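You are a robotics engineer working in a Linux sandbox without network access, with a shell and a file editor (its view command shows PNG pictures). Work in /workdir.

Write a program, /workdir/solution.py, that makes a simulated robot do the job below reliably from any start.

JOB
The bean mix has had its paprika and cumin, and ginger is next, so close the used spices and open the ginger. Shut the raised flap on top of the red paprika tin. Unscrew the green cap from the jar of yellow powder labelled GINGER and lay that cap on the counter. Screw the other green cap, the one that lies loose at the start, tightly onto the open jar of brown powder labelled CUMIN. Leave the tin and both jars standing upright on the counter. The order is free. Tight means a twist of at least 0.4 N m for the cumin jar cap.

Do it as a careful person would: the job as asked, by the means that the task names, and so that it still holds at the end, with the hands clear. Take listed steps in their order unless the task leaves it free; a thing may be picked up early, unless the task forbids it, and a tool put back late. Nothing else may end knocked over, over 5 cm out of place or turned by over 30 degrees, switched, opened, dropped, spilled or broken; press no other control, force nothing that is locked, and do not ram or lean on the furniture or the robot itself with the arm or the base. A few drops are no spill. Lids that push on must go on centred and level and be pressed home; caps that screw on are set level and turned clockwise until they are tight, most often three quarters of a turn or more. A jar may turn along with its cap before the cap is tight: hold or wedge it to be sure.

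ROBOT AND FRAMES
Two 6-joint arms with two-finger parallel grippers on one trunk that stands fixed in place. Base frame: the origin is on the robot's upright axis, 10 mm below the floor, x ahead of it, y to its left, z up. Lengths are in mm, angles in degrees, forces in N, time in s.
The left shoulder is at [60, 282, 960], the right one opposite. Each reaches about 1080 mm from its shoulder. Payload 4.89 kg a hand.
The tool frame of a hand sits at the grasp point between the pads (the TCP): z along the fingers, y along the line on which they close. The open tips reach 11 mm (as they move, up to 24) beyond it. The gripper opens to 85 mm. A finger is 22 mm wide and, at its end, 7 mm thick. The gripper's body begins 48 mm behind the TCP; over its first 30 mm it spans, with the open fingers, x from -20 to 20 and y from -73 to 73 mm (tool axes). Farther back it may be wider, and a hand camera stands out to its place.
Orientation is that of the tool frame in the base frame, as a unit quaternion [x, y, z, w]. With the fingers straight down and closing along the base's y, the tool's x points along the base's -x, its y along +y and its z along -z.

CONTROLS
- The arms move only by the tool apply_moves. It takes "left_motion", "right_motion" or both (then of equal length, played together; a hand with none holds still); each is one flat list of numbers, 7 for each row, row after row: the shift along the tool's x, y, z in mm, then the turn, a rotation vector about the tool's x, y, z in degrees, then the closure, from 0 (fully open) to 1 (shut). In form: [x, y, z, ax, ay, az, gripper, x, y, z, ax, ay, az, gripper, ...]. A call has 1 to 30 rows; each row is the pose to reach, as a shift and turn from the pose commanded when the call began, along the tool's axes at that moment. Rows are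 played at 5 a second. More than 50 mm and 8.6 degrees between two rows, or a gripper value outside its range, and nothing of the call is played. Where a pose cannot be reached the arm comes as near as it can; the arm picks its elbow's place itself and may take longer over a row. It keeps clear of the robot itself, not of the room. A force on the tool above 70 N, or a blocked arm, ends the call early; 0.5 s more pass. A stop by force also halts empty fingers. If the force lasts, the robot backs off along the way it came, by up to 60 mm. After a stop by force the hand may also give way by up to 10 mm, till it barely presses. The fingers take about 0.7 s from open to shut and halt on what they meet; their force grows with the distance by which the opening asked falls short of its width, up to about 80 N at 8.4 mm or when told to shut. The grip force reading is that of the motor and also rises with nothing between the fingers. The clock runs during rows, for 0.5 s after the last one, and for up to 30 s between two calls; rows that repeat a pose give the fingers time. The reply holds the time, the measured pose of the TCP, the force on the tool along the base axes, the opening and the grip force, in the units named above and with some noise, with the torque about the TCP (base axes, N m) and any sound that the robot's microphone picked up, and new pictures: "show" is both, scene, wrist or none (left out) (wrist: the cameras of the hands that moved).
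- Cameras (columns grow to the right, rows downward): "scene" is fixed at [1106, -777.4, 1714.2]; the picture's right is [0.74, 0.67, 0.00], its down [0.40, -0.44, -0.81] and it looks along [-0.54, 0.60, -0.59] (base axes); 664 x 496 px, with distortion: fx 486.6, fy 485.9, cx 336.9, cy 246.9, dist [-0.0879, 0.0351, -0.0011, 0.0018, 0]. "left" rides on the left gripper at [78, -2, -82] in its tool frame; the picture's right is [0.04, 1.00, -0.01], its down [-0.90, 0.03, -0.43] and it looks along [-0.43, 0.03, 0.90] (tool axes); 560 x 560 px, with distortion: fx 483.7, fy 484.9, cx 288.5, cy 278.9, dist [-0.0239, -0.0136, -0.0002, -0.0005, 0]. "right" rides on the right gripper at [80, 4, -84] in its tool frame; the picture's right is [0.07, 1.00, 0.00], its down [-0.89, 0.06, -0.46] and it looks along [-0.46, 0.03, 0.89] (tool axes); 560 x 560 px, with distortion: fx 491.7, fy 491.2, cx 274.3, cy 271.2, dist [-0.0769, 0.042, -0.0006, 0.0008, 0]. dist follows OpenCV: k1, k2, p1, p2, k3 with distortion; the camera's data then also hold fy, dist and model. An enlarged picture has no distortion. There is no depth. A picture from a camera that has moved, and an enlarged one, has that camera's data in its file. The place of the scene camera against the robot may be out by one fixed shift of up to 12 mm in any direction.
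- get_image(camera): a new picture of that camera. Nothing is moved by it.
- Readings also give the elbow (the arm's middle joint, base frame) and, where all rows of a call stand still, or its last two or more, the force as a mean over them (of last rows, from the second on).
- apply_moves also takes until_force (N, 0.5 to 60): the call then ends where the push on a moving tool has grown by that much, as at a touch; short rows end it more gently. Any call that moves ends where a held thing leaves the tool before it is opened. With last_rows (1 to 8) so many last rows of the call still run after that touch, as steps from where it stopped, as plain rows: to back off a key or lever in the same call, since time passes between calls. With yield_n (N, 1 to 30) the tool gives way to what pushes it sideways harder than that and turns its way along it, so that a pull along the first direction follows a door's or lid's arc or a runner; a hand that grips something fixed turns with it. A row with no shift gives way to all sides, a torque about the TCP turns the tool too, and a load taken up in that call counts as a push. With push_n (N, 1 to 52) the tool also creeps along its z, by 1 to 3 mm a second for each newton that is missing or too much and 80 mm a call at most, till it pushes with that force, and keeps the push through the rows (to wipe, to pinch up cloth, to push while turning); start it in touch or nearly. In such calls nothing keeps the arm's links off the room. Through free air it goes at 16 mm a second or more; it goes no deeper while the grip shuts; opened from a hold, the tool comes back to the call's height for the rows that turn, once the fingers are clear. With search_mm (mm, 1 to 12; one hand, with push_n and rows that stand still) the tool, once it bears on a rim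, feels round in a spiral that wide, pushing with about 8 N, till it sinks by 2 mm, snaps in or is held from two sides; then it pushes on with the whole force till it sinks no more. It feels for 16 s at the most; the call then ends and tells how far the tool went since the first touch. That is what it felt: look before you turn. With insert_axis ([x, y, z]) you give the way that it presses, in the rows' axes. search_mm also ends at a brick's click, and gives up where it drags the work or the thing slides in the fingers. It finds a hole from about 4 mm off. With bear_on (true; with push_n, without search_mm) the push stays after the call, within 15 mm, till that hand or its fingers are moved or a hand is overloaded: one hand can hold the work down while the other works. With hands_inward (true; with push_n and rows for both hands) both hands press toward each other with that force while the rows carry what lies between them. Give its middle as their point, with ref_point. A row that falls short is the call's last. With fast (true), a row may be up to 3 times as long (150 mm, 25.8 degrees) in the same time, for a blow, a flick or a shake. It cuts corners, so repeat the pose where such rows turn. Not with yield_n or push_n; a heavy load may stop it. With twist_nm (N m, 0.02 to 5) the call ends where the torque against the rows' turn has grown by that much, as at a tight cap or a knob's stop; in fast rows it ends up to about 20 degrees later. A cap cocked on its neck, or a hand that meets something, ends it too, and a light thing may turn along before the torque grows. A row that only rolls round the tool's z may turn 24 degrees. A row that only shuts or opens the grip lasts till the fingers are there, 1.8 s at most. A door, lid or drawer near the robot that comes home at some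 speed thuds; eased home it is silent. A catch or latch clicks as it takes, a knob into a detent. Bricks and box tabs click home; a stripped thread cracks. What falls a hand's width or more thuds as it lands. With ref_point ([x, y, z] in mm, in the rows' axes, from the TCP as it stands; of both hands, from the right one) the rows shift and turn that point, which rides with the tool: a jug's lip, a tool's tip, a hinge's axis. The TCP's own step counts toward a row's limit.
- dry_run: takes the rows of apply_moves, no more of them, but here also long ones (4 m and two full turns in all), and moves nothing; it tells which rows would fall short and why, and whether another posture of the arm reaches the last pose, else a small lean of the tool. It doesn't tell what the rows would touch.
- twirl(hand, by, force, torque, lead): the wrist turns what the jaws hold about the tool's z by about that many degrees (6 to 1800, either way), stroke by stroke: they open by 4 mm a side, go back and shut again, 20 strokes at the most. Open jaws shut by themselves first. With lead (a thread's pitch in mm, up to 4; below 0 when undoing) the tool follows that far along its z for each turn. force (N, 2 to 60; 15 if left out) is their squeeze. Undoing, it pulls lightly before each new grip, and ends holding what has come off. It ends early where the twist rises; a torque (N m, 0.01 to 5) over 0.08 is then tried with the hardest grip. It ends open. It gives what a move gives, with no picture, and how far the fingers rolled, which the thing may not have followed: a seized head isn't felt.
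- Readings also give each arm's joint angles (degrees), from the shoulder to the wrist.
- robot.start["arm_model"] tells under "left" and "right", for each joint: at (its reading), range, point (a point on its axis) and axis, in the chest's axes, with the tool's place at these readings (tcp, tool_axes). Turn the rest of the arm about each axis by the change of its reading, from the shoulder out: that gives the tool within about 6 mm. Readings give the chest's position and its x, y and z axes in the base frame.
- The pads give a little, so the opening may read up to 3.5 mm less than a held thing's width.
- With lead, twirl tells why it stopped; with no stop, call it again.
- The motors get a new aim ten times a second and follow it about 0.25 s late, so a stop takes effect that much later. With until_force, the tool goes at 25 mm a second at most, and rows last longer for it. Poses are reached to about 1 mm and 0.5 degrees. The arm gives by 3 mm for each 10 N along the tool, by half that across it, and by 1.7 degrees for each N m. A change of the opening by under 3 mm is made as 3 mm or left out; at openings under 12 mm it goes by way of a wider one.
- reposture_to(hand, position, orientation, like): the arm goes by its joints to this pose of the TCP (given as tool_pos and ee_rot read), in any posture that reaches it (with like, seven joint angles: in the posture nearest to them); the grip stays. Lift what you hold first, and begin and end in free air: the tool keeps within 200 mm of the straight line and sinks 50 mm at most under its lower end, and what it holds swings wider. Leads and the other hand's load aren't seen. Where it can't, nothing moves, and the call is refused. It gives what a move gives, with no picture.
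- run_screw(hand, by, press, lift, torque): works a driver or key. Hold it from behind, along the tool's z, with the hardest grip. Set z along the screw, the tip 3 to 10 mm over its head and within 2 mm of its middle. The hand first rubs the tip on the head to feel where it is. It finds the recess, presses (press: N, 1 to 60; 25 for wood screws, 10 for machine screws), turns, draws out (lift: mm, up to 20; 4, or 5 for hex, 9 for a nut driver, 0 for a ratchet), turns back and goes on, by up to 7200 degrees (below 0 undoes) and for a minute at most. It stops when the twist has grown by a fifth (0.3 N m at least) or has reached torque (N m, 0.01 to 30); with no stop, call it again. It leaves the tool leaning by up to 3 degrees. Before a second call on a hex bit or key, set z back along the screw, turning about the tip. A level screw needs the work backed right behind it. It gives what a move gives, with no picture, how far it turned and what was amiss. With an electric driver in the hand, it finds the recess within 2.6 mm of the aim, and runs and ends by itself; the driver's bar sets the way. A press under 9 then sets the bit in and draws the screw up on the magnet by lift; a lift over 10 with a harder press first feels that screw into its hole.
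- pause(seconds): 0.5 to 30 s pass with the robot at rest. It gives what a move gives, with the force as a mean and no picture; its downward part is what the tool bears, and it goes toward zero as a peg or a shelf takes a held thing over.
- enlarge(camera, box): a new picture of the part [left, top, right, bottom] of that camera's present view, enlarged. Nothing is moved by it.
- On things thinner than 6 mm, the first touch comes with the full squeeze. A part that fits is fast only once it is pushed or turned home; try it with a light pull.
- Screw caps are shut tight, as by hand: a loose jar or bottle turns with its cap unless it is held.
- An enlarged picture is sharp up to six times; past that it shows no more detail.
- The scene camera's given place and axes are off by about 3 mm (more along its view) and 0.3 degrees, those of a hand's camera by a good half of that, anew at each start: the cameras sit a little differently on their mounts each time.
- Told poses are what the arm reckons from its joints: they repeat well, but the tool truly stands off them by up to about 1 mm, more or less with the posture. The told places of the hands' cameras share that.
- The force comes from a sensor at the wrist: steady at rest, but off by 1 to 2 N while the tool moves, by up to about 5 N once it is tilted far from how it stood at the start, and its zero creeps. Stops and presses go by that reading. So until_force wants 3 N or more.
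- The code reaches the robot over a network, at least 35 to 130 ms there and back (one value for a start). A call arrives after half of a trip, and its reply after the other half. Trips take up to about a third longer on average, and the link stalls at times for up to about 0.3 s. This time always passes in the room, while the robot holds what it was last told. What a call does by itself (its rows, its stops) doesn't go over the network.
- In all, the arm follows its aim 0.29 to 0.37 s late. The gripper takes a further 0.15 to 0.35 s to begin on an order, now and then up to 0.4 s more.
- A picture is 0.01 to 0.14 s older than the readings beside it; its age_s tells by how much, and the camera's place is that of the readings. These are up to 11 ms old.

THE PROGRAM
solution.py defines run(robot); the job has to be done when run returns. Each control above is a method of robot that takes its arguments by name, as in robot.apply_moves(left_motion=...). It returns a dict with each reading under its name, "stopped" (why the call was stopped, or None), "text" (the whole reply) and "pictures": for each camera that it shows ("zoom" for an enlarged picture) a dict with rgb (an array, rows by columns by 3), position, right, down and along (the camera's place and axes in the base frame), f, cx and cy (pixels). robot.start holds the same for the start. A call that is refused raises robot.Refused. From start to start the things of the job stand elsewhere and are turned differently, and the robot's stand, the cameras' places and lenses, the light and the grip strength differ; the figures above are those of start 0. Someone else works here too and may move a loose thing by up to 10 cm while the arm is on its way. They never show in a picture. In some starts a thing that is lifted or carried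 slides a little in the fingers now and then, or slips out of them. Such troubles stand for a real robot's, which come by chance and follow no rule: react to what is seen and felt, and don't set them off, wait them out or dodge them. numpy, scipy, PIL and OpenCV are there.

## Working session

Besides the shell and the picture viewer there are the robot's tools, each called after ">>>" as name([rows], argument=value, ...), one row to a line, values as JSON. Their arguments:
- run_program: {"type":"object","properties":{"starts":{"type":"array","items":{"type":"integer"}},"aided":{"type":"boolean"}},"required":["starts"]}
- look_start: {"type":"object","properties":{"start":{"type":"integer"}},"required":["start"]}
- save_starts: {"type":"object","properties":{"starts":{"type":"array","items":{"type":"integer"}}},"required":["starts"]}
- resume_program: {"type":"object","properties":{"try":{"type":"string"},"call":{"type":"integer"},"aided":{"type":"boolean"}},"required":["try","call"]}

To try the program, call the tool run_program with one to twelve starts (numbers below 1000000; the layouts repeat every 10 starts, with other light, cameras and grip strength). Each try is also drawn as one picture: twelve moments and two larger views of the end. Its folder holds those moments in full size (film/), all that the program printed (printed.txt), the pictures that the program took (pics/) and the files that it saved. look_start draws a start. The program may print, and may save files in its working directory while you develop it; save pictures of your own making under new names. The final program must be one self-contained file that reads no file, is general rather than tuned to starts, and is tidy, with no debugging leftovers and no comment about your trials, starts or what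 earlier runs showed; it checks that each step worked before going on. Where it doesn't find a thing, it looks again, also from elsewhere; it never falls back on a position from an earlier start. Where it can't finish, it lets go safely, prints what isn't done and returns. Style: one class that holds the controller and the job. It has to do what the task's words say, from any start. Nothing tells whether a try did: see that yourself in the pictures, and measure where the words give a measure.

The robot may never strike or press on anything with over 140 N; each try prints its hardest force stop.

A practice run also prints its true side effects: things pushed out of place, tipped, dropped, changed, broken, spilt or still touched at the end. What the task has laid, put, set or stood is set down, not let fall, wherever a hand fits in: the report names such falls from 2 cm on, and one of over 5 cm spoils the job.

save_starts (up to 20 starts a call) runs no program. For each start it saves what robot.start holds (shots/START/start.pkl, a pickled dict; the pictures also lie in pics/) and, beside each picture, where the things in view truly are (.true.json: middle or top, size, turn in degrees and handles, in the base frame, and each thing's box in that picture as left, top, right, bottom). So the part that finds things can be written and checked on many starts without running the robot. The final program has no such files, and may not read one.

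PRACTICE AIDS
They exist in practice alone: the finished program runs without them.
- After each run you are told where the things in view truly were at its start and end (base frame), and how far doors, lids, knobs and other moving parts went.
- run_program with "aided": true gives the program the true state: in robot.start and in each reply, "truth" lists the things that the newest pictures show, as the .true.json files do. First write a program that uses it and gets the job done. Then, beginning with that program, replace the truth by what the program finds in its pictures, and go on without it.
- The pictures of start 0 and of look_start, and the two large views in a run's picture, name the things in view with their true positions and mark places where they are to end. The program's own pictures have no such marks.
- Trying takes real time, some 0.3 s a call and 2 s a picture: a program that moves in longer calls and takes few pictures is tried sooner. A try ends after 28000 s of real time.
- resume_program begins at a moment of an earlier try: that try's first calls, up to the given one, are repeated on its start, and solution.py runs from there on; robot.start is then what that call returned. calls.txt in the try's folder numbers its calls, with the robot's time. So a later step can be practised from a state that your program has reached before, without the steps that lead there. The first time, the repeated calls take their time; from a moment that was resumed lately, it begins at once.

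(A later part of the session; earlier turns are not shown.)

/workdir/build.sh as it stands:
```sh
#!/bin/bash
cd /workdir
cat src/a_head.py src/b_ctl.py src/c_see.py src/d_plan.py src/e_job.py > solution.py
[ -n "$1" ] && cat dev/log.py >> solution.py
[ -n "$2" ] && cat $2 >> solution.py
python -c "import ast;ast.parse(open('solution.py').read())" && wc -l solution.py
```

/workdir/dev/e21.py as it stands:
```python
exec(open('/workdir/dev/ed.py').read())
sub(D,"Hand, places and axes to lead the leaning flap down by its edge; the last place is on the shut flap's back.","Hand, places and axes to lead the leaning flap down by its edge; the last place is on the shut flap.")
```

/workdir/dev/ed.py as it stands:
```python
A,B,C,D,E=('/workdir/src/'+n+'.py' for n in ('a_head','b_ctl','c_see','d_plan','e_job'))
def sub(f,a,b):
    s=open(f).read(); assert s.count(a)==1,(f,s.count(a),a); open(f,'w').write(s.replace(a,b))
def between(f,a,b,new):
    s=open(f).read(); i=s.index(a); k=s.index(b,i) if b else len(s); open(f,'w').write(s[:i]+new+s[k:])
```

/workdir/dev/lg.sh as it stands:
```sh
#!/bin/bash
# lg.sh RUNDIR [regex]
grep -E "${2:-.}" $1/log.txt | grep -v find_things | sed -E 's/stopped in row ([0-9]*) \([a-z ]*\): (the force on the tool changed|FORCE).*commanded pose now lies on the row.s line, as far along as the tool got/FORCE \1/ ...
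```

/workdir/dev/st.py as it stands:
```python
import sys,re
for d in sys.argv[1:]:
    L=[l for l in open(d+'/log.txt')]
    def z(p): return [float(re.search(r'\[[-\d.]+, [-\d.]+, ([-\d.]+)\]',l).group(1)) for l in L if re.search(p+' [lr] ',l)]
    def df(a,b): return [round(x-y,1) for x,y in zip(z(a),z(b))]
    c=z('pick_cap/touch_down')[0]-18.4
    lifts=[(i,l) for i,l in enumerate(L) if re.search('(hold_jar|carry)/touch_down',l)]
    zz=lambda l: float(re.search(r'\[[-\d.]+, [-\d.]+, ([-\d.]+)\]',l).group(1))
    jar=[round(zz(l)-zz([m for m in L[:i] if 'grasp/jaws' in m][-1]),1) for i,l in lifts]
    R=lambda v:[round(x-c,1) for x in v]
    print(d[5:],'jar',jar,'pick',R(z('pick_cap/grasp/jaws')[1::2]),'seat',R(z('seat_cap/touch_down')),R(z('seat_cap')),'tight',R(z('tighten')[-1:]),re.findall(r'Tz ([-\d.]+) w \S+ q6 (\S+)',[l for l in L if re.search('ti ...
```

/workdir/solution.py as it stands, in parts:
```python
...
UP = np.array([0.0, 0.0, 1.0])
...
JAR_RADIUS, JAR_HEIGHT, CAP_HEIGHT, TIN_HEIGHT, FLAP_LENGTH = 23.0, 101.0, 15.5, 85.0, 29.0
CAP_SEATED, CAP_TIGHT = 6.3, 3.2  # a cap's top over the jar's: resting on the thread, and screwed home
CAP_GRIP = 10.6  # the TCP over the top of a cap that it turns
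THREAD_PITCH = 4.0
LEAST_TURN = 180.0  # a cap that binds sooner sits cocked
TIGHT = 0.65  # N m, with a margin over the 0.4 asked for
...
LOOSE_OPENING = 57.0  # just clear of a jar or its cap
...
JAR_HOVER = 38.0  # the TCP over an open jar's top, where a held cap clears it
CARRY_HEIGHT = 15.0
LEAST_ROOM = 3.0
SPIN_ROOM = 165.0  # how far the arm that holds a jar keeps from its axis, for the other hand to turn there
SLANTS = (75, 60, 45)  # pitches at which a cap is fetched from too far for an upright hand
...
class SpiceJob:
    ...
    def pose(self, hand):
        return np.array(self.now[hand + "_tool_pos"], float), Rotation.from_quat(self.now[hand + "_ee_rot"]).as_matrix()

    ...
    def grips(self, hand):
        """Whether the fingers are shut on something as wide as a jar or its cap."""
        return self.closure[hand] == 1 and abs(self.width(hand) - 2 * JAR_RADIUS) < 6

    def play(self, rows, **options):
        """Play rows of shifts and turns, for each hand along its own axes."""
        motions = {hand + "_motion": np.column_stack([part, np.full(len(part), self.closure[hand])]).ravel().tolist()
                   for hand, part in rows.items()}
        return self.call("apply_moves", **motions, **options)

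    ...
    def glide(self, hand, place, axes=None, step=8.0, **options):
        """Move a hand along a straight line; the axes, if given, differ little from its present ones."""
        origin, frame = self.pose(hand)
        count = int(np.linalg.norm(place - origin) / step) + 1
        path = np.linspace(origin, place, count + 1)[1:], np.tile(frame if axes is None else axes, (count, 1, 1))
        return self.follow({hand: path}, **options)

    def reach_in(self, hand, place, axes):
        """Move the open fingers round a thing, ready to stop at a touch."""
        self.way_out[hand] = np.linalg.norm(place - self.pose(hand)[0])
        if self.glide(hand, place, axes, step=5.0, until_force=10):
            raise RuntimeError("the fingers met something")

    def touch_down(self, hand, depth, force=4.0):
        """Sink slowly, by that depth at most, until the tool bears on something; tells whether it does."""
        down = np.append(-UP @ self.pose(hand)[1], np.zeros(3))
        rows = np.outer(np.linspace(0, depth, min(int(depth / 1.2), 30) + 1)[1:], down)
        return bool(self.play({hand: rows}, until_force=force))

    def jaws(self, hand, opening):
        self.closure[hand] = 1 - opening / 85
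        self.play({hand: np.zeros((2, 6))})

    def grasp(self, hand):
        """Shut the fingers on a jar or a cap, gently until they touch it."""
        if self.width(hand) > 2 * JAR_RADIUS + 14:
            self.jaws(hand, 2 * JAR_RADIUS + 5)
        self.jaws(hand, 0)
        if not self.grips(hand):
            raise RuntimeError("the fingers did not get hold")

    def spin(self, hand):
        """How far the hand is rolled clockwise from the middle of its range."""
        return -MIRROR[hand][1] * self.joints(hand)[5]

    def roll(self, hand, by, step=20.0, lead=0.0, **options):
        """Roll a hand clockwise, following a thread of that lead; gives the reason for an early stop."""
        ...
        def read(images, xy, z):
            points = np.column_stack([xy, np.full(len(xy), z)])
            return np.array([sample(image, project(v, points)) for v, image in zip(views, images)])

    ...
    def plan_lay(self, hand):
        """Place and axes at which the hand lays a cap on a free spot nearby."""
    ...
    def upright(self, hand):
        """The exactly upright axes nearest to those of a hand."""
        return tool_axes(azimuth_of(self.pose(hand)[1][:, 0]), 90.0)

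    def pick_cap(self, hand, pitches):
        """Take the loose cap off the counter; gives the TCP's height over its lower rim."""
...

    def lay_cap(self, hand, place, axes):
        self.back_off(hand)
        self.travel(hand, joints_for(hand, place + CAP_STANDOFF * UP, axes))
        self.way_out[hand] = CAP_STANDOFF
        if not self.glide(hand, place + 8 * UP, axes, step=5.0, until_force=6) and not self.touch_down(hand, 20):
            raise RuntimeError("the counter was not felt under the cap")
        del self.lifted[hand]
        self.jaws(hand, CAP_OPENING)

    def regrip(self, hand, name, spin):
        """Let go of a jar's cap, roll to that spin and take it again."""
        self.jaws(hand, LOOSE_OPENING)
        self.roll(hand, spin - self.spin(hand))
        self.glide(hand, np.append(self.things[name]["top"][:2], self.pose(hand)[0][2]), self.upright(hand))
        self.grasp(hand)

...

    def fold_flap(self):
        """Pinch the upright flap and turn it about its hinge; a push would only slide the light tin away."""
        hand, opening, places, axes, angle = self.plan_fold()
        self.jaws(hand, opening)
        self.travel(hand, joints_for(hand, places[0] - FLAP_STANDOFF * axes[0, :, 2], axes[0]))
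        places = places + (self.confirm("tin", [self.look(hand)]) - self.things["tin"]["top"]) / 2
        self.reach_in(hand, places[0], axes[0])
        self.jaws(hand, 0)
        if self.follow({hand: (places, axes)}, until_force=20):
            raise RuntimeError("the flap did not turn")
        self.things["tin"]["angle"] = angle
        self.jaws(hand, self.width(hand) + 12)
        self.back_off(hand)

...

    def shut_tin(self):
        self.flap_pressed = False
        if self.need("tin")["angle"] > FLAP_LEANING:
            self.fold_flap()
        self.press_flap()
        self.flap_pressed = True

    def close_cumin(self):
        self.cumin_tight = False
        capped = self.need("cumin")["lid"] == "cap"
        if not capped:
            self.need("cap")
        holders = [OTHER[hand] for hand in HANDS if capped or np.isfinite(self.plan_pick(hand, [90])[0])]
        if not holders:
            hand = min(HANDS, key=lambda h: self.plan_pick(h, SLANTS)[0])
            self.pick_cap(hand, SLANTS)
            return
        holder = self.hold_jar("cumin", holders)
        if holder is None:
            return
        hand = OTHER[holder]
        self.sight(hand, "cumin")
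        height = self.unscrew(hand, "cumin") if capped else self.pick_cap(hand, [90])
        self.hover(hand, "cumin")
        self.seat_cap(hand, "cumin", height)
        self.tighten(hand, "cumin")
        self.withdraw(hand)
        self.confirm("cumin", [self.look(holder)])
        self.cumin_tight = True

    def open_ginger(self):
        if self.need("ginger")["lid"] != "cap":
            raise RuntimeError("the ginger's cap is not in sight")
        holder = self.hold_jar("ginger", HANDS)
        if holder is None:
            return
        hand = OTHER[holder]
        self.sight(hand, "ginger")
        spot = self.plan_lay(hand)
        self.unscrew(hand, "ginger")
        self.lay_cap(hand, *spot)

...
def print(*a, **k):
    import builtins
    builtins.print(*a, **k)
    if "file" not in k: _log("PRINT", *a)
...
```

```bash
cd /workdir && rm -rf dev/src_v3 && cp -r src dev/src_v3 && sed -i "s/(hold_jar|carry)/(hold_jar|carry_jar)/" dev/st.py && python dev/st.py runs/016_* 2>&1 | cut -c1-220; dev/lg.sh runs/016_start55 'PLAN|PRINT|seat_cap|pick_cap|sight/confirm|hold_jar|lay_cap/touch' 260 | head -60
```

```text
016_start35 jar [0.0, 0.1] pick [24.6] seat [116.1] [] tight [113.4] [('0.87', '-107.6')] unscr [113.1] lay [21.9] cnt -2.2
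016_start39 jar [0.2] pick [24.7] seat [116.1] [] tight [113.3] [('0.72', '-119.6')] unscr [112.7] lay [24.9] cnt -2.4
016_start49 jar [0.0] pick [25.0] seat [116.6] [] tight [113.7] [('0.68', '-107.0')] unscr [113.0] lay [25.2] cnt -2.4
016_start50 jar [0.2] pick [25.3] seat [116.9] [] tight [114.2] [('0.71', '-109.7')] unscr [114.9] lay [26.9] cnt -0.3
016_start51 jar [] pick [25.5] seat [125.9] [117.1] tight [110.0] [('0.69', '-106.1')] unscr [117.1] lay [29.2] cnt 1.0
016_start52 jar [15.4] pick [24.9] seat [111.1] [] tight [111.0] [('0.82', '-108.2')] unscr [113.8] lay [25.6] cnt -0.9
016_start53 jar [0.1, 0.3] pick [24.5] seat [125.4] [115.9] tight [113.0] [('0.85', '-107.9')] unscr [114.4] lay [26.4] cnt -0.3
016_start54 jar [-0.3, 0.4] pick [25.8] seat [117.2] [] tight [114.4] [('0.72', '-112.3')] unscr [113.8] lay [26.3] cnt -0.6
016_start55 jar [-0.4, -0.3] pick [24.7, 24.5] seat [133.1, 125.2] [123.3, 116.0] tight [113.0] [('0.85', '-107.6')] unscr [115.7] lay [32.0, 27.3] cnt 0.0
016_start56 jar [0.0] pick [25.4] seat [117.2] [] tight [114.4] [('0.84', '-107.7')] unscr [114.8] lay [26.9] cnt -0.3
016_start57 jar [-0.2, 0.3] pick [25.1] seat [116.5] [] tight [113.5] [('0.67', '-107.1')] unscr [114.2] lay [25.8] cnt -1.2
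016_start58 jar [] pick [25.0] seat [124.2] [116.6] tight [113.6] [('0.63', '-107.0')] unscr [112.2] lay [23.6] cnt -2.5
PLAN cumin right (10.0 50.0 -1) [939.1  90.7 902.1] 14.0 -> [829.1 110.7 902.1] 14.0 12 True real 4
 82  124.8 hold_jar/jaws r [483.3 -401.4 1260.0] F [0.2 -0.2 0.0] Tz 0.0 w 70.4 q6 -28.1 
 83  126.0 hold_jar/travel/travel/swing r [483.4 -401.4 1261.2] F [0.3 -0.3 -0.5] Tz 0.0 w 70.4 q6 -27.8 
 84  129.2 hold_jar/travel r [588.7 -274.4 1317.7] F [-1.6 -2.6 0.0] Tz 0.17 w 70.4 q6 -9.8 
 85  134.4 hold_jar/travel/swing r [850.7 67.8 967.8] F [-0.7 -2.5 -1.5] Tz 0.31 w 70.4 q6 2.2 
      fit hold_jar/confirm sifter [86] at [ 938.2   92.2 1002.  1546.6] shift [-0.8  1.4 -0.8] scale 1.008 ev [1.0 0.33 0.21]
 87  138.9 hold_jar/reach_in/glide r [932.6 89.3 952.7] F [-0.6 -2.3 -1.5] Tz 0.28 w 70.4 q6 1.9 
 88  140.6 hold_jar/grasp/jaws r [932.6 89.4 952.7] F [-0.6 -2.2 -1.6] Tz 0.26 w 51.2 q6 1.9 
 89  143.0 hold_jar/grasp/jaws r [932.5 89.3 952.7] F [-0.8 -2.3 -1.8] Tz 0.26 w 45.2 q6 1.9 
 90  144.9 hold_jar/carry_jar/glide r [932.4 89.2 968.8] F [-0.3 -2.5 -3.5] Tz 0.3 w 45.2 q6 1.9 
 91  148.0 hold_jar/carry_jar r [822.9 108.8 968.1] F [0.0 -2.5 -2.5] Tz 0.33 w 45.2 q6 2.9 
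 92  151.7 hold_jar/carry_jar/touch_down r [822.7 109.2 952.3] F [-0.9 -2.4 -0.9] Tz 0.29 w 45.2 q6 2.9 FORCE 16
 93  153.3 hold_jar/jaws r [822.7 109.2 952.3] F [-0.6 -2.3 -1.5] Tz 0.3 w 57.2 q6 2.9 
 94  154.2 hold_jar/glide r [823.1 109.2 953.8] F [-0.6 -2.2 -1.8] Tz 0.28 w 57.2 q6 3.2 
 95  156.6 hold_jar/grasp/jaws r [822.2 109.0 953.6] F [-0.7 -2.2 -1.7] Tz 0.28 w 45.2 q6 3.2 
      fit hold_jar/confirm sifter [96] at [ 829.4  110.5 1001.7 1967.2] shift [ 0.3 -0.3 -1.1] scale 1.007 ev [0.97 0.43 0.28]
      fit sight/confirm sifter [100 102 104] at [ 830.6  109.5 1002.1 2087. ] shift [ 1.5 -1.3 -0.7] scale 1.008 ev [0.92 0.45 0.2]
105  170.8 pick_cap/jaws l [829.1 110.6 1040.3] F [0.4 -0.1 -0.4] Tz 0.01 w 62.4 q6 120.1 
106  175.4 pick_cap/travel/swing l [829.4 273.1 972.5] F [0.4 -0.3 0.0] Tz -0.01 w 62.4 q6 0.9 
      fit pick_cap/confirm cap [107] at [ 827.5  273.3  920.2 1385.2] shift [-2.2  0.5  3. ] scale 0.986 ev [0.89 0.55 0.0]
108  178.2 pick_cap/reach_in/glide l [828.2 273.0 926.5] F [0.5 -0.3 -0.1] Tz -0.01 w 62.4 q6 1.0 
109  180.5 pick_cap/touch_down l [828.3 272.9 920.5] F [0.6 -0.2 0.7] Tz 0.0 w 62.4 q6 0.9 FORCE 8
110  181.4 pick_cap/glide l [827.1 273.5 926.6] F [0.8 -0.3 -0.3] Tz -0.02 w 62.4 q6 0.9 
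111  182.9 pick_cap/grasp/jaws l [827.2 273.5 926.6] F [0.7 -0.4 -0.5] Tz -0.02 w 51.2 q6 0.9 
112  185.1 pick_cap/grasp/jaws l [827.2 273.5 926.8] F [0.8 -0.4 -0.6] Tz -0.03 w 46.0 q6 0.9 
113  187.0 pick_cap/back_off/glide l [827.2 273.6 973.2] F [0.6 -0.2 -0.7] Tz -0.01 w 46.0 q6 0.9 
115  192.7 seat_cap/glide l [830.7 109.2 1035.2] F [0.6 -0.2 0.3] Tz -0.03 w 46.0 q6 -2.1 
116  194.0 seat_cap/touch_down l [830.6 109.2 1035.2] F [0.6 -0.2 0.4] Tz -0.03 w 46.0 q6 -2.1 FORCE 4
117  206.7 seat_cap l [825.8 110.3 1025.4] F [0.6 0.2 0.7] Tz -0.01 w 46.0 q6 -2.5 the left tool went since the first touch: [-4.6 1.0 -9.5] | stopped in row 2 (left hand): it sank and bears again or is held from two sides; the commanded pose is now the measur
PRINT close_cumin: the cap did not go onto the neck
121  215.5 withdraw/lay_cap/touch_down l [896.2 190.4 934.1] F [0.7 -0.4 1.0] Tz -0.01 w 46.0 q6 -8.7 FORCE 4
PLAN cumin right (10.0 50.0 -1) [831.1 108.9 902.2] 28.0 -> [831.1 108.9 902.2] 28.0 1 True real 1
165  284.8 hold_jar/jaws r [484.3 -401.0 1261.1] F [0.4 0.0 -0.4] Tz -0.02 w 70.4 q6 -27.9 
166  286.0 hold_jar/travel/travel/swing r [483.1 -401.7 1260.2] F [0.6 0.0 -0.3] Tz 0.0 w 70.0 q6 -28.1 
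167  289.2 hold_jar/travel r [589.0 -274.9 1317.8] F [-1.7 -2.2 -0.1] Tz 0.1 w 70.4 q6 -9.9 
168  294.0 hold_jar/travel/swing r [753.2 66.0 968.6] F [-0.4 -1.8 -1.1] Tz 0.2 w 70.4 q6 -0.5 
      fit hold_jar/confirm sifter [169] at [ 829.5  109.6 1002.2 1788.9] shift [-1.5  0.6 -0.8] scale 1.003 ev [0.94 0.32 0.25]
170  298.2 hold_jar/reach_in/glide r [825.3 104.7 952.6] F [-1.0 -1.8 -1.7] Tz 0.13 w 70.0 q6 -0.4 
171  299.8 hold_jar/grasp/jaws r [825.2 104.8 952.7] F [-1.1 -1.8 -1.5] Tz 0.14 w 51.2 q6 -0.4 
172  301.9 hold_jar/grasp/jaws r [825.2 104.8 952.7] F [-1.0 -1.9 -1.3] Tz 0.17 w 44.8 q6 -0.5 
      fit hold_jar/confirm sifter [173] at [ 831.5  107.6 1002.2 1966.4] shift [ 0.5 -1.3 -0.8] scale 1.002 ev [0.97 0.43 0.31]
      fit sight/confirm sifter [177 179 181] at [ 832.5  107.5 1002.6 1548.1] shift [ 1.4 -1.4 -0.4] scale 1.002 ev [0.94 0.5 0.19]
182  316.3 pick_cap/jaws l [831.8 110.4 1039.8] F [0.7 -0.7 -0.5] Tz -0.03 w 62.4 q6 120.4 
183  321.1 pick_cap/travel/swing l [903.8 197.3 972.3] F [0.8 -0.6 0.2] Tz -0.03 w 62.4 q6 5.7 
      fit pick_cap/confirm cap [184] at [905.1 197.8 916.7 865.9] shift [ 1.6  0.6 -1.1] scale 0.990 ev [0.85 0.4 0.0]
185  323.9 pick_cap/reach_in/glide l [905.0 197.5 927.1] F [1.0 -0.7 0.3] Tz -0.03 w 62.4 q6 6.2 
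186  326.2 pick_cap/touch_down l [905.0 197.7 920.7] F [0.8 -0.1 1.0] Tz -0.01 w 62.4 q6 6.2 FORCE 9
187  327.1 pick_cap/glide l [905.3 198.2 926.5] F [0.5 -0.8 -0.3] Tz -0.03 w 62.4 q6 6.2 
188  328.6 pick_cap/grasp/jaws l [905.3 198.1 926.6] F [0.8 -0.3 -0.1] Tz -0.03 w 51.2 q6 5.7 
189  330.8 pick_cap/grasp/jaws l [905.3 198.0 926.6] F [0.6 -0.5 -0.1] Tz -0.02 w 46.0 q6 5.7 
190  332.7 pick_cap/back_off/glide l [905.1 198.0 972.6] F [0.8 -0.5 -0.7] Tz -0.05 w 46.0 q6 5.7 
192  338.8 seat_cap/glide l [832.4 107.5 1034.6] F [0.9 -0.5 0.1] Tz -0.02 w 45.6 q6 13.0 
193  341.4 seat_cap/touch_down l [832.6 107.1 1027.3] F [0.9 -0.4 0.9] Tz -0.02 w 45.6 q6 13.1 FORCE 10
194  346.4 seat_cap l [834.6 107.4 1018.1] F [-0.2 -1.6 2.8] Tz -0.03 w 45.6 q6 12.9 the left tool went since the first touch: [2.3 0.3 -9.1] | stopped in row 2 (left hand): it sank and bears again or is held from two sides; the commanded pose is now the measu
195  347.9 seat_cap/jaws l [834.6 107.5 1017.9] F [1.0 -0.6 0.0] Tz -0.03 w 56.8 q6 12.9 
196  348.8 seat_cap/glide l [832.8 107.1 1018.0] F [1.0 -0.6 -0.3] Tz -0.03 w 56.8 q6 13.0 
PLAN ginger right (10.0 50.0 -1) [959.8  11.1 902.1] 21.0 -> [799.8  11.1 902.1] 28.0 17 True real 3
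253  444.6 hold_jar/jaws r [483.2 -401.2 1260.9] F [0.4 0.4 -0.4] Tz -0.02 w 70.0 q6 -27.9 
254  445.8 hold_jar/travel/travel/swing r [483.2 -401.2 1260.6] F [0.5 -0.1 -0.4] Tz -0.01 w 70.0 q6 -27.9 
255  449.0 hold_jar/travel r [588.5 -274.8 1317.1] F [-1.6 -2.3 -0.1] Tz 0.14 w 70.0 q6 -10.2 
```

```bash
cd /workdir && dev/lg.sh runs/016_start52 'PLAN|PRINT|seat_cap|pick_cap|sight/confirm|hold_jar|hover|tighten' 240 | head -42; echo; dev/lg.sh runs/016_start51 'seat_cap|tighten' 330 | head -14
```

```text
PLAN cumin right (10.0 50.0 -1) [868.6 -30.1 902. ] -28.0 -> [778.6  49.9 902. ] 7.0 12 True real 1
 90  135.9 hold_jar/jaws r [483.9 -401.6 1260.8] F [1.8 1.4 -0.1] Tz -0.01 w 70.3 q6 -27.6 
 91  137.0 hold_jar/travel/travel/swing r [483.2 -400.7 1260.5] F [1.8 1.3 0.1] Tz -0.01 w 70.3 q6 -27.9 
 92  140.2 hold_jar/travel r [588.4 -274.7 1317.6] F [3.0 4.5 1.5] Tz -0.28 w 70.3 q6 -9.7 
 93  145.8 hold_jar/travel/swing r [867.6 -199.8 1312.8] F [4.5 3.8 0.0] Tz -0.52 w 70.3 q6 8.6 
 94  149.5 hold_jar/travel/swing r [786.4 11.8 968.5] F [4.1 3.2 -0.6] Tz -0.62 w 70.3 q6 19.8 
      fit hold_jar/confirm sifter [95] at [ 868.5  -30.3 1002.7 1442.4] shift [-0.  -0.2  0.2] scale 1.000 ev [0.87 0.41 0.27]
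 96  153.9 hold_jar/reach_in/glide r [863.2 -27.8 953.3] F [3.7 3.0 -0.5] Tz -0.59 w 70.3 q6 16.0 
 97  155.4 hold_jar/grasp/jaws r [863.1 -27.0 953.0] F [4.7 2.6 -0.4] Tz -0.61 w 51.2 q6 15.5 
 98  157.5 hold_jar/grasp/jaws r [863.1 -27.1 953.1] F [3.6 2.9 -1.0] Tz -0.59 w 45.1 q6 15.6 
 99  159.3 hold_jar/carry_jar/glide r [862.7 -27.1 968.0] F [4.3 2.7 -2.3] Tz -0.6 w 45.1 q6 15.6 
100  162.4 hold_jar/carry_jar r [771.0 48.8 968.5] F [4.2 3.8 1.4] Tz -0.41 w 44.8 q6 4.3 
101  163.7 hold_jar/carry_jar/touch_down r [770.7 48.3 968.5] F [4.2 3.1 2.1] Tz -0.33 w 44.8 q6 4.3 FORCE 4
102  165.1 hold_jar/jaws r [770.7 48.3 968.5] F [4.2 3.0 1.8] Tz -0.32 w 56.8 q6 4.3 
103  166.4 hold_jar/glide r [771.5 48.8 953.0] F [3.6 3.1 0.0] Tz -0.35 w 56.8 q6 4.2 
104  168.5 hold_jar/grasp/jaws r [771.5 48.8 953.0] F [3.5 3.1 0.6] Tz -0.35 w 44.8 q6 4.6 
      fit hold_jar/confirm sifter [105] at [ 781.6   49.5 1003.  1588.4] shift [ 3.  -0.4  0.4] scale 0.998 ev [0.92 0.4 0.3]
107  175.9 sight/hover/travel/swing l [778.3 50.9 1040.3] F [0.3 -0.4 0.2] Tz 0.0 w 62.4 q6 -12.2 
      fit sight/confirm sifter [109 111 113] at [ 782.3   50.4 1002.1 1402.9] shift [ 3.7  0.5 -0.4] scale 0.997 ev [0.95 0.52 0.27]
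114  183.2 pick_cap/jaws l [778.7 50.6 1040.2] F [0.0 -0.5 0.2] Tz 0.0 w 62.4 q6 119.7 
115  186.9 pick_cap/travel/swing l [823.7 152.8 971.5] F [0.3 -0.7 0.0] Tz 0.01 w 62.4 q6 29.9 
      fit pick_cap/confirm cap [116] at [ 822.2  152.7  918.6 1776.7] shift [-1.2  0.1  1.3] scale 1.003 ev [0.93 0.6 0.0]
117  189.6 pick_cap/reach_in/glide l [821.8 153.2 927.1] F [0.4 -0.2 0.0] Tz 0.01 w 62.4 q6 29.6 
118  191.7 pick_cap/touch_down l [821.7 152.8 921.3] F [0.4 -0.7 0.7] Tz 0.02 w 62.4 q6 29.6 FORCE 8
119  192.6 pick_cap/glide l [823.2 152.7 927.6] F [0.0 -0.4 -0.3] Tz 0.0 w 62.4 q6 29.7 
120  194.2 pick_cap/grasp/jaws l [823.2 152.7 927.6] F [0.1 -0.9 -0.2] Tz 0.0 w 51.2 q6 29.7 
121  196.3 pick_cap/grasp/jaws l [823.2 152.7 927.8] F [0.4 -0.7 -0.3] Tz -0.01 w 46.5 q6 29.7 
122  198.3 pick_cap/back_off/glide l [822.4 152.7 972.8] F [0.4 -0.7 -0.6] Tz -0.02 w 45.9 q6 29.7 
123  201.7 hover/travel/swing l [782.5 50.4 1040.9] F [0.5 -0.6 -0.2] Tz -0.01 w 45.9 q6 32.8 
124  203.1 seat_cap/glide l [782.6 50.3 1035.1] F [0.4 -0.4 0.0] Tz 0.01 w 45.9 q6 32.8 
125  207.7 seat_cap/touch_down l [782.3 50.6 1014.0] F [-0.2 -0.4 0.7] Tz 0.01 w 45.9 q6 32.8 FORCE 20
126  209.2 seat_cap/jaws l [782.8 50.1 1014.2] F [-0.2 -0.7 -0.3] Tz -0.01 w 56.8 q6 32.8 
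127  210.9 seat_cap/glide l [781.8 49.4 1016.1] F [0.7 -0.6 -0.5] Tz 0.0 w 56.8 q6 32.9 
128  212.0 tighten/regrip/jaws l [781.8 49.4 1016.2] F [0.5 -0.6 -0.3] Tz 0.0 w 56.8 q6 32.9 
129  214.1 tighten/regrip/roll l [782.0 49.3 1016.3] F [0.1 -0.7 0.0] Tz 0.0 w 56.8 q6 164.8 
130  215.0 tighten/regrip/glide l [782.5 50.8 1016.3] F [0.4 -0.5 -0.3] Tz 0.0 w 56.8 q6 164.7 
131  217.1 tighten/regrip/grasp/jaws l [782.3 50.7 1016.8] F [0.2 -1.0 -0.2] Tz 0.01 w 46.5 q6 164.6 
132  222.3 tighten/roll l [781.9 50.9 1014.5] F [1.0 -1.1 -0.2] Tz -0.01 w 46.5 q6 -55.5 
133  226.8 tighten/roll l [782.5 50.0 1013.9] F [0.4 -0.9 0.0] Tz -0.01 w 46.5 q6 -106.1 TWIST 20
134  228.0 tighten l [782.6 50.0 1013.9] F [-0.3 -0.4 0.1] Tz 0.15 w 46.5 q6 -106.7 
135  229.3 tighten l [782.5 50.0 1013.9] F [-0.2 -1.1 0.0] Tz 0.35 w 46.5 q6 -107.1 
136  230.6 tighten l [782.5 49.8 1013.9] F [-0.3 -1.3 0.1] Tz 0.58 w 46.5 q6 -107.6 

117  203.7 seat_cap/glide l [810.4 20.3 1026.9] F [-0.2 -0.5 0.1] Tz 0.0 w 46.1 q6 3.7 
118  206.1 seat_cap/touch_down l [810.4 20.1 1019.6] F [0.5 0.1 0.0] Tz 0.01 w 46.1 q6 3.7 FORCE 9
119  224.0 seat_cap l [809.2 20.8 1010.8] F [0.0 0.3 6.0] Tz 0.01 w 46.1 q6 2.5 the left tool went since the first touch: [-0.2 0.1 0.0]
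120  225.9 seat_cap/jaws l [809.2 20.9 1010.8] F [-0.1 -0.3 0.3] Tz 0.0 w 56.8 q6 2.6 
121  226.8 seat_cap/glide l [810.0 20.6 1006.3] F [0.2 -0.8 0.3] Tz 0.01 w 56.8 q6 2.6 
122  227.9 tighten/regrip/jaws l [810.0 20.6 1006.4] F [0.4 -0.6 0.0] Tz 0.01 w 56.8 q6 2.6 
123  230.4 tighten/regrip/roll l [810.5 20.5 1006.0] F [-0.4 -0.3 -0.2] Tz -0.02 w 56.8 q6 164.9 
124  231.3 tighten/regrip/glide l [810.2 20.4 1006.6] F [-0.2 -0.5 0.1] Tz -0.01 w 56.8 q6 164.9 
125  233.6 tighten/regrip/grasp/jaws l [810.2 20.5 1006.6] F [-0.2 -0.2 2.6] Tz 0.0 w 46.4 q6 164.9 
126  238.9 tighten/roll l [809.9 20.9 1004.3] F [-0.8 0.1 3.5] Tz 0.02 w 46.4 q6 -55.2 
127  243.2 tighten/roll l [810.6 19.8 1003.7] F [-0.6 -1.0 1.5] Tz 0.11 w 46.4 q6 -104.8 TWIST 19
128  244.5 tighten l [810.6 20.0 1003.7] F [-0.7 -0.9 0.2] Tz 0.3 w 46.4 q6 -105.2 
129  245.8 tighten l [810.6 19.9 1003.7] F [-0.9 -1.1 0.1] Tz 0.47 w 46.4 q6 -105.6 
130  247.1 tighten l [810.6 19.8 1003.7] F [-1.3 -1.1 0.2] Tz 0.69 w 46.4 q6 -106.1 
```

```bash
cd /workdir && cat > dev/e22.py <<'EOF'
exec(open('/workdir/dev/ed.py').read())
sub(A,"CARRY_HEIGHT = 15.0\n","CARRY_HEIGHT = 13.0\n")
between(E,"    def regrip(self","    def fold_flap(self",'''    def regrip(self, hand, name, level, spin):
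        """Let go of a jar's cap, roll to that spin and take it again with the TCP at that level."""
        self.jaws(hand, LOOSE_OPENING)
        self.roll(hand, spin - self.spin(hand))
        self.glide(hand, np.append(self.things[name]["top"][:2], level), self.upright(hand))
        self.grasp(hand)

    def unscrew(self, hand, name):
        """Unscrew the cap of a held jar and lift it off; gives the TCP's height over its lower rim."""
        jar = self.things[name]
        place = jar["top"] + CAP_GRIP * UP
        self.reach_in(hand, place, self.upright(hand))
        for stroke in range(5):
            self.regrip(hand, name, place[2], 160)
            self.roll(hand, -30, step=4.0, lead=THREAD_PITCH)
            self.roll(hand, -290, step=15.0, lead=THREAD_PITCH)
            place = self.pose(hand)[0]
            if stroke and not self.glide(hand, place + 14 * UP, step=1.5, until_force=10):
                break
            self.glide(hand, place)
        else:
            raise RuntimeError(f"the cap of the {name} does not come off")
        self.lifted[hand] = "cap"
        self.way_out[hand] = 6.0
        jar.update(lid="sifter", top=jar["top"] - CAP_TIGHT * UP)
        if not self.grips(hand):
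            raise RuntimeError("the cap slipped out")
        return CAP_GRIP + CAP_HEIGHT

    def seat_cap(self, hand, name, height):
        """Set the held cap level on the thread of a held jar; gives the TCP's level for turning it."""
        jar = self.things[name]
        seat = jar["top"] + (height - CAP_HEIGHT + CAP_SEATED) * UP
        self.way_out[hand] = 22.0
        touched = (self.glide(hand, seat + 16 * UP, self.upright(hand), step=1.5, until_force=6)
                   or self.touch_down(hand, 25))
        if touched and self.pose(hand)[0][2] > seat[2] + 3:
            self.play({hand: np.zeros((2, 6))}, push_n=10, search_mm=4)
        excess = self.pose(hand)[0][2] - seat[2]
        if not touched or excess > 4 or not self.grips(hand):
            raise RuntimeError("the cap did not go onto the neck")
        del self.lifted[hand]
        jar.update(lid="cap", top=jar["top"] + CAP_TIGHT * UP)
        return seat[2] + np.clip(excess, -2, 2)  # more than that is the cap having slid in the fingers

    def tighten(self, hand, name, level):
        """Turn the seated cap clockwise until the wrist feels that it is tight; gives the twist that it took."""
        turned = 0.0
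        for stroke in range(3):
            self.regrip(hand, name, level - THREAD_PITCH * turned / 360, -165)
            idle = self.twist(hand)
            binds = (stroke == 0 and self.roll(hand, 220, step=10.0, lead=THREAD_PITCH, twist_nm=0.3)
                     or self.roll(hand, 140 - self.spin(hand), step=3.0, lead=THREAD_PITCH, twist_nm=0.3))
            turned += self.spin(hand) + 165
            if binds:
                break
        if turned < LEAST_TURN:
            raise RuntimeError("the cap sits cocked")
        for _ in range(30):
            self.play({hand: np.tile([0, 0, 0, 0, 0, 0.8], (3, 1))})
            twist = abs(self.twist(hand) - idle)
            if twist >= TIGHT:
                return twist
        raise RuntimeError("the cap did not get tight")

''')
sub(E,'''        self.seat_cap(hand, "cumin", height)
        self.tighten(hand, "cumin")
''','''        level = self.seat_cap(hand, "cumin", height)
        twist = self.tighten(hand, "cumin", level)
''')
sub(E,'''        self.cumin_tight = True
''','''        self.cumin_tight = True
        print(f"The cumin's cap is tight at {twist:.2f} N m.")
''')
sub(E,'''    def shut_tin(self):
''','''    def shut_tin(self):
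        """Fold the flap till it leans, then press it shut."""
''')
sub(E,'''    def close_cumin(self):
''','''    def close_cumin(self):
        """Screw the loose cap on, or first bring it or the jar within reach; a cap that sits badly is set anew."""
''')
sub(E,'''    def open_ginger(self):
''','''    def open_ginger(self):
        """Unscrew the cap and lay it on the counter, or first bring the jar within reach."""
''')
sub(E,'''    def lay_cap(self, hand, place, axes):
''','''    def lay_cap(self, hand, place, axes):
        """Carry the held cap to that pose, set it down by feel and let go."""
''')
sub(E,'''            self.pick_cap(hand, SLANTS)
            return
''','''            self.pick_cap(hand, SLANTS)
            self.lay_cap(hand, *self.plan_lay(hand))
            return
''')
EOF
python dev/e22.py && ./build.sh && awk 'length>120 {print FILENAME": "FNR": "length}' solution.py; md5sum solution.py
```

```text
1264 solution.py
7cc596ab5d5c941dc6fdda731ec02a06  solution.py
```

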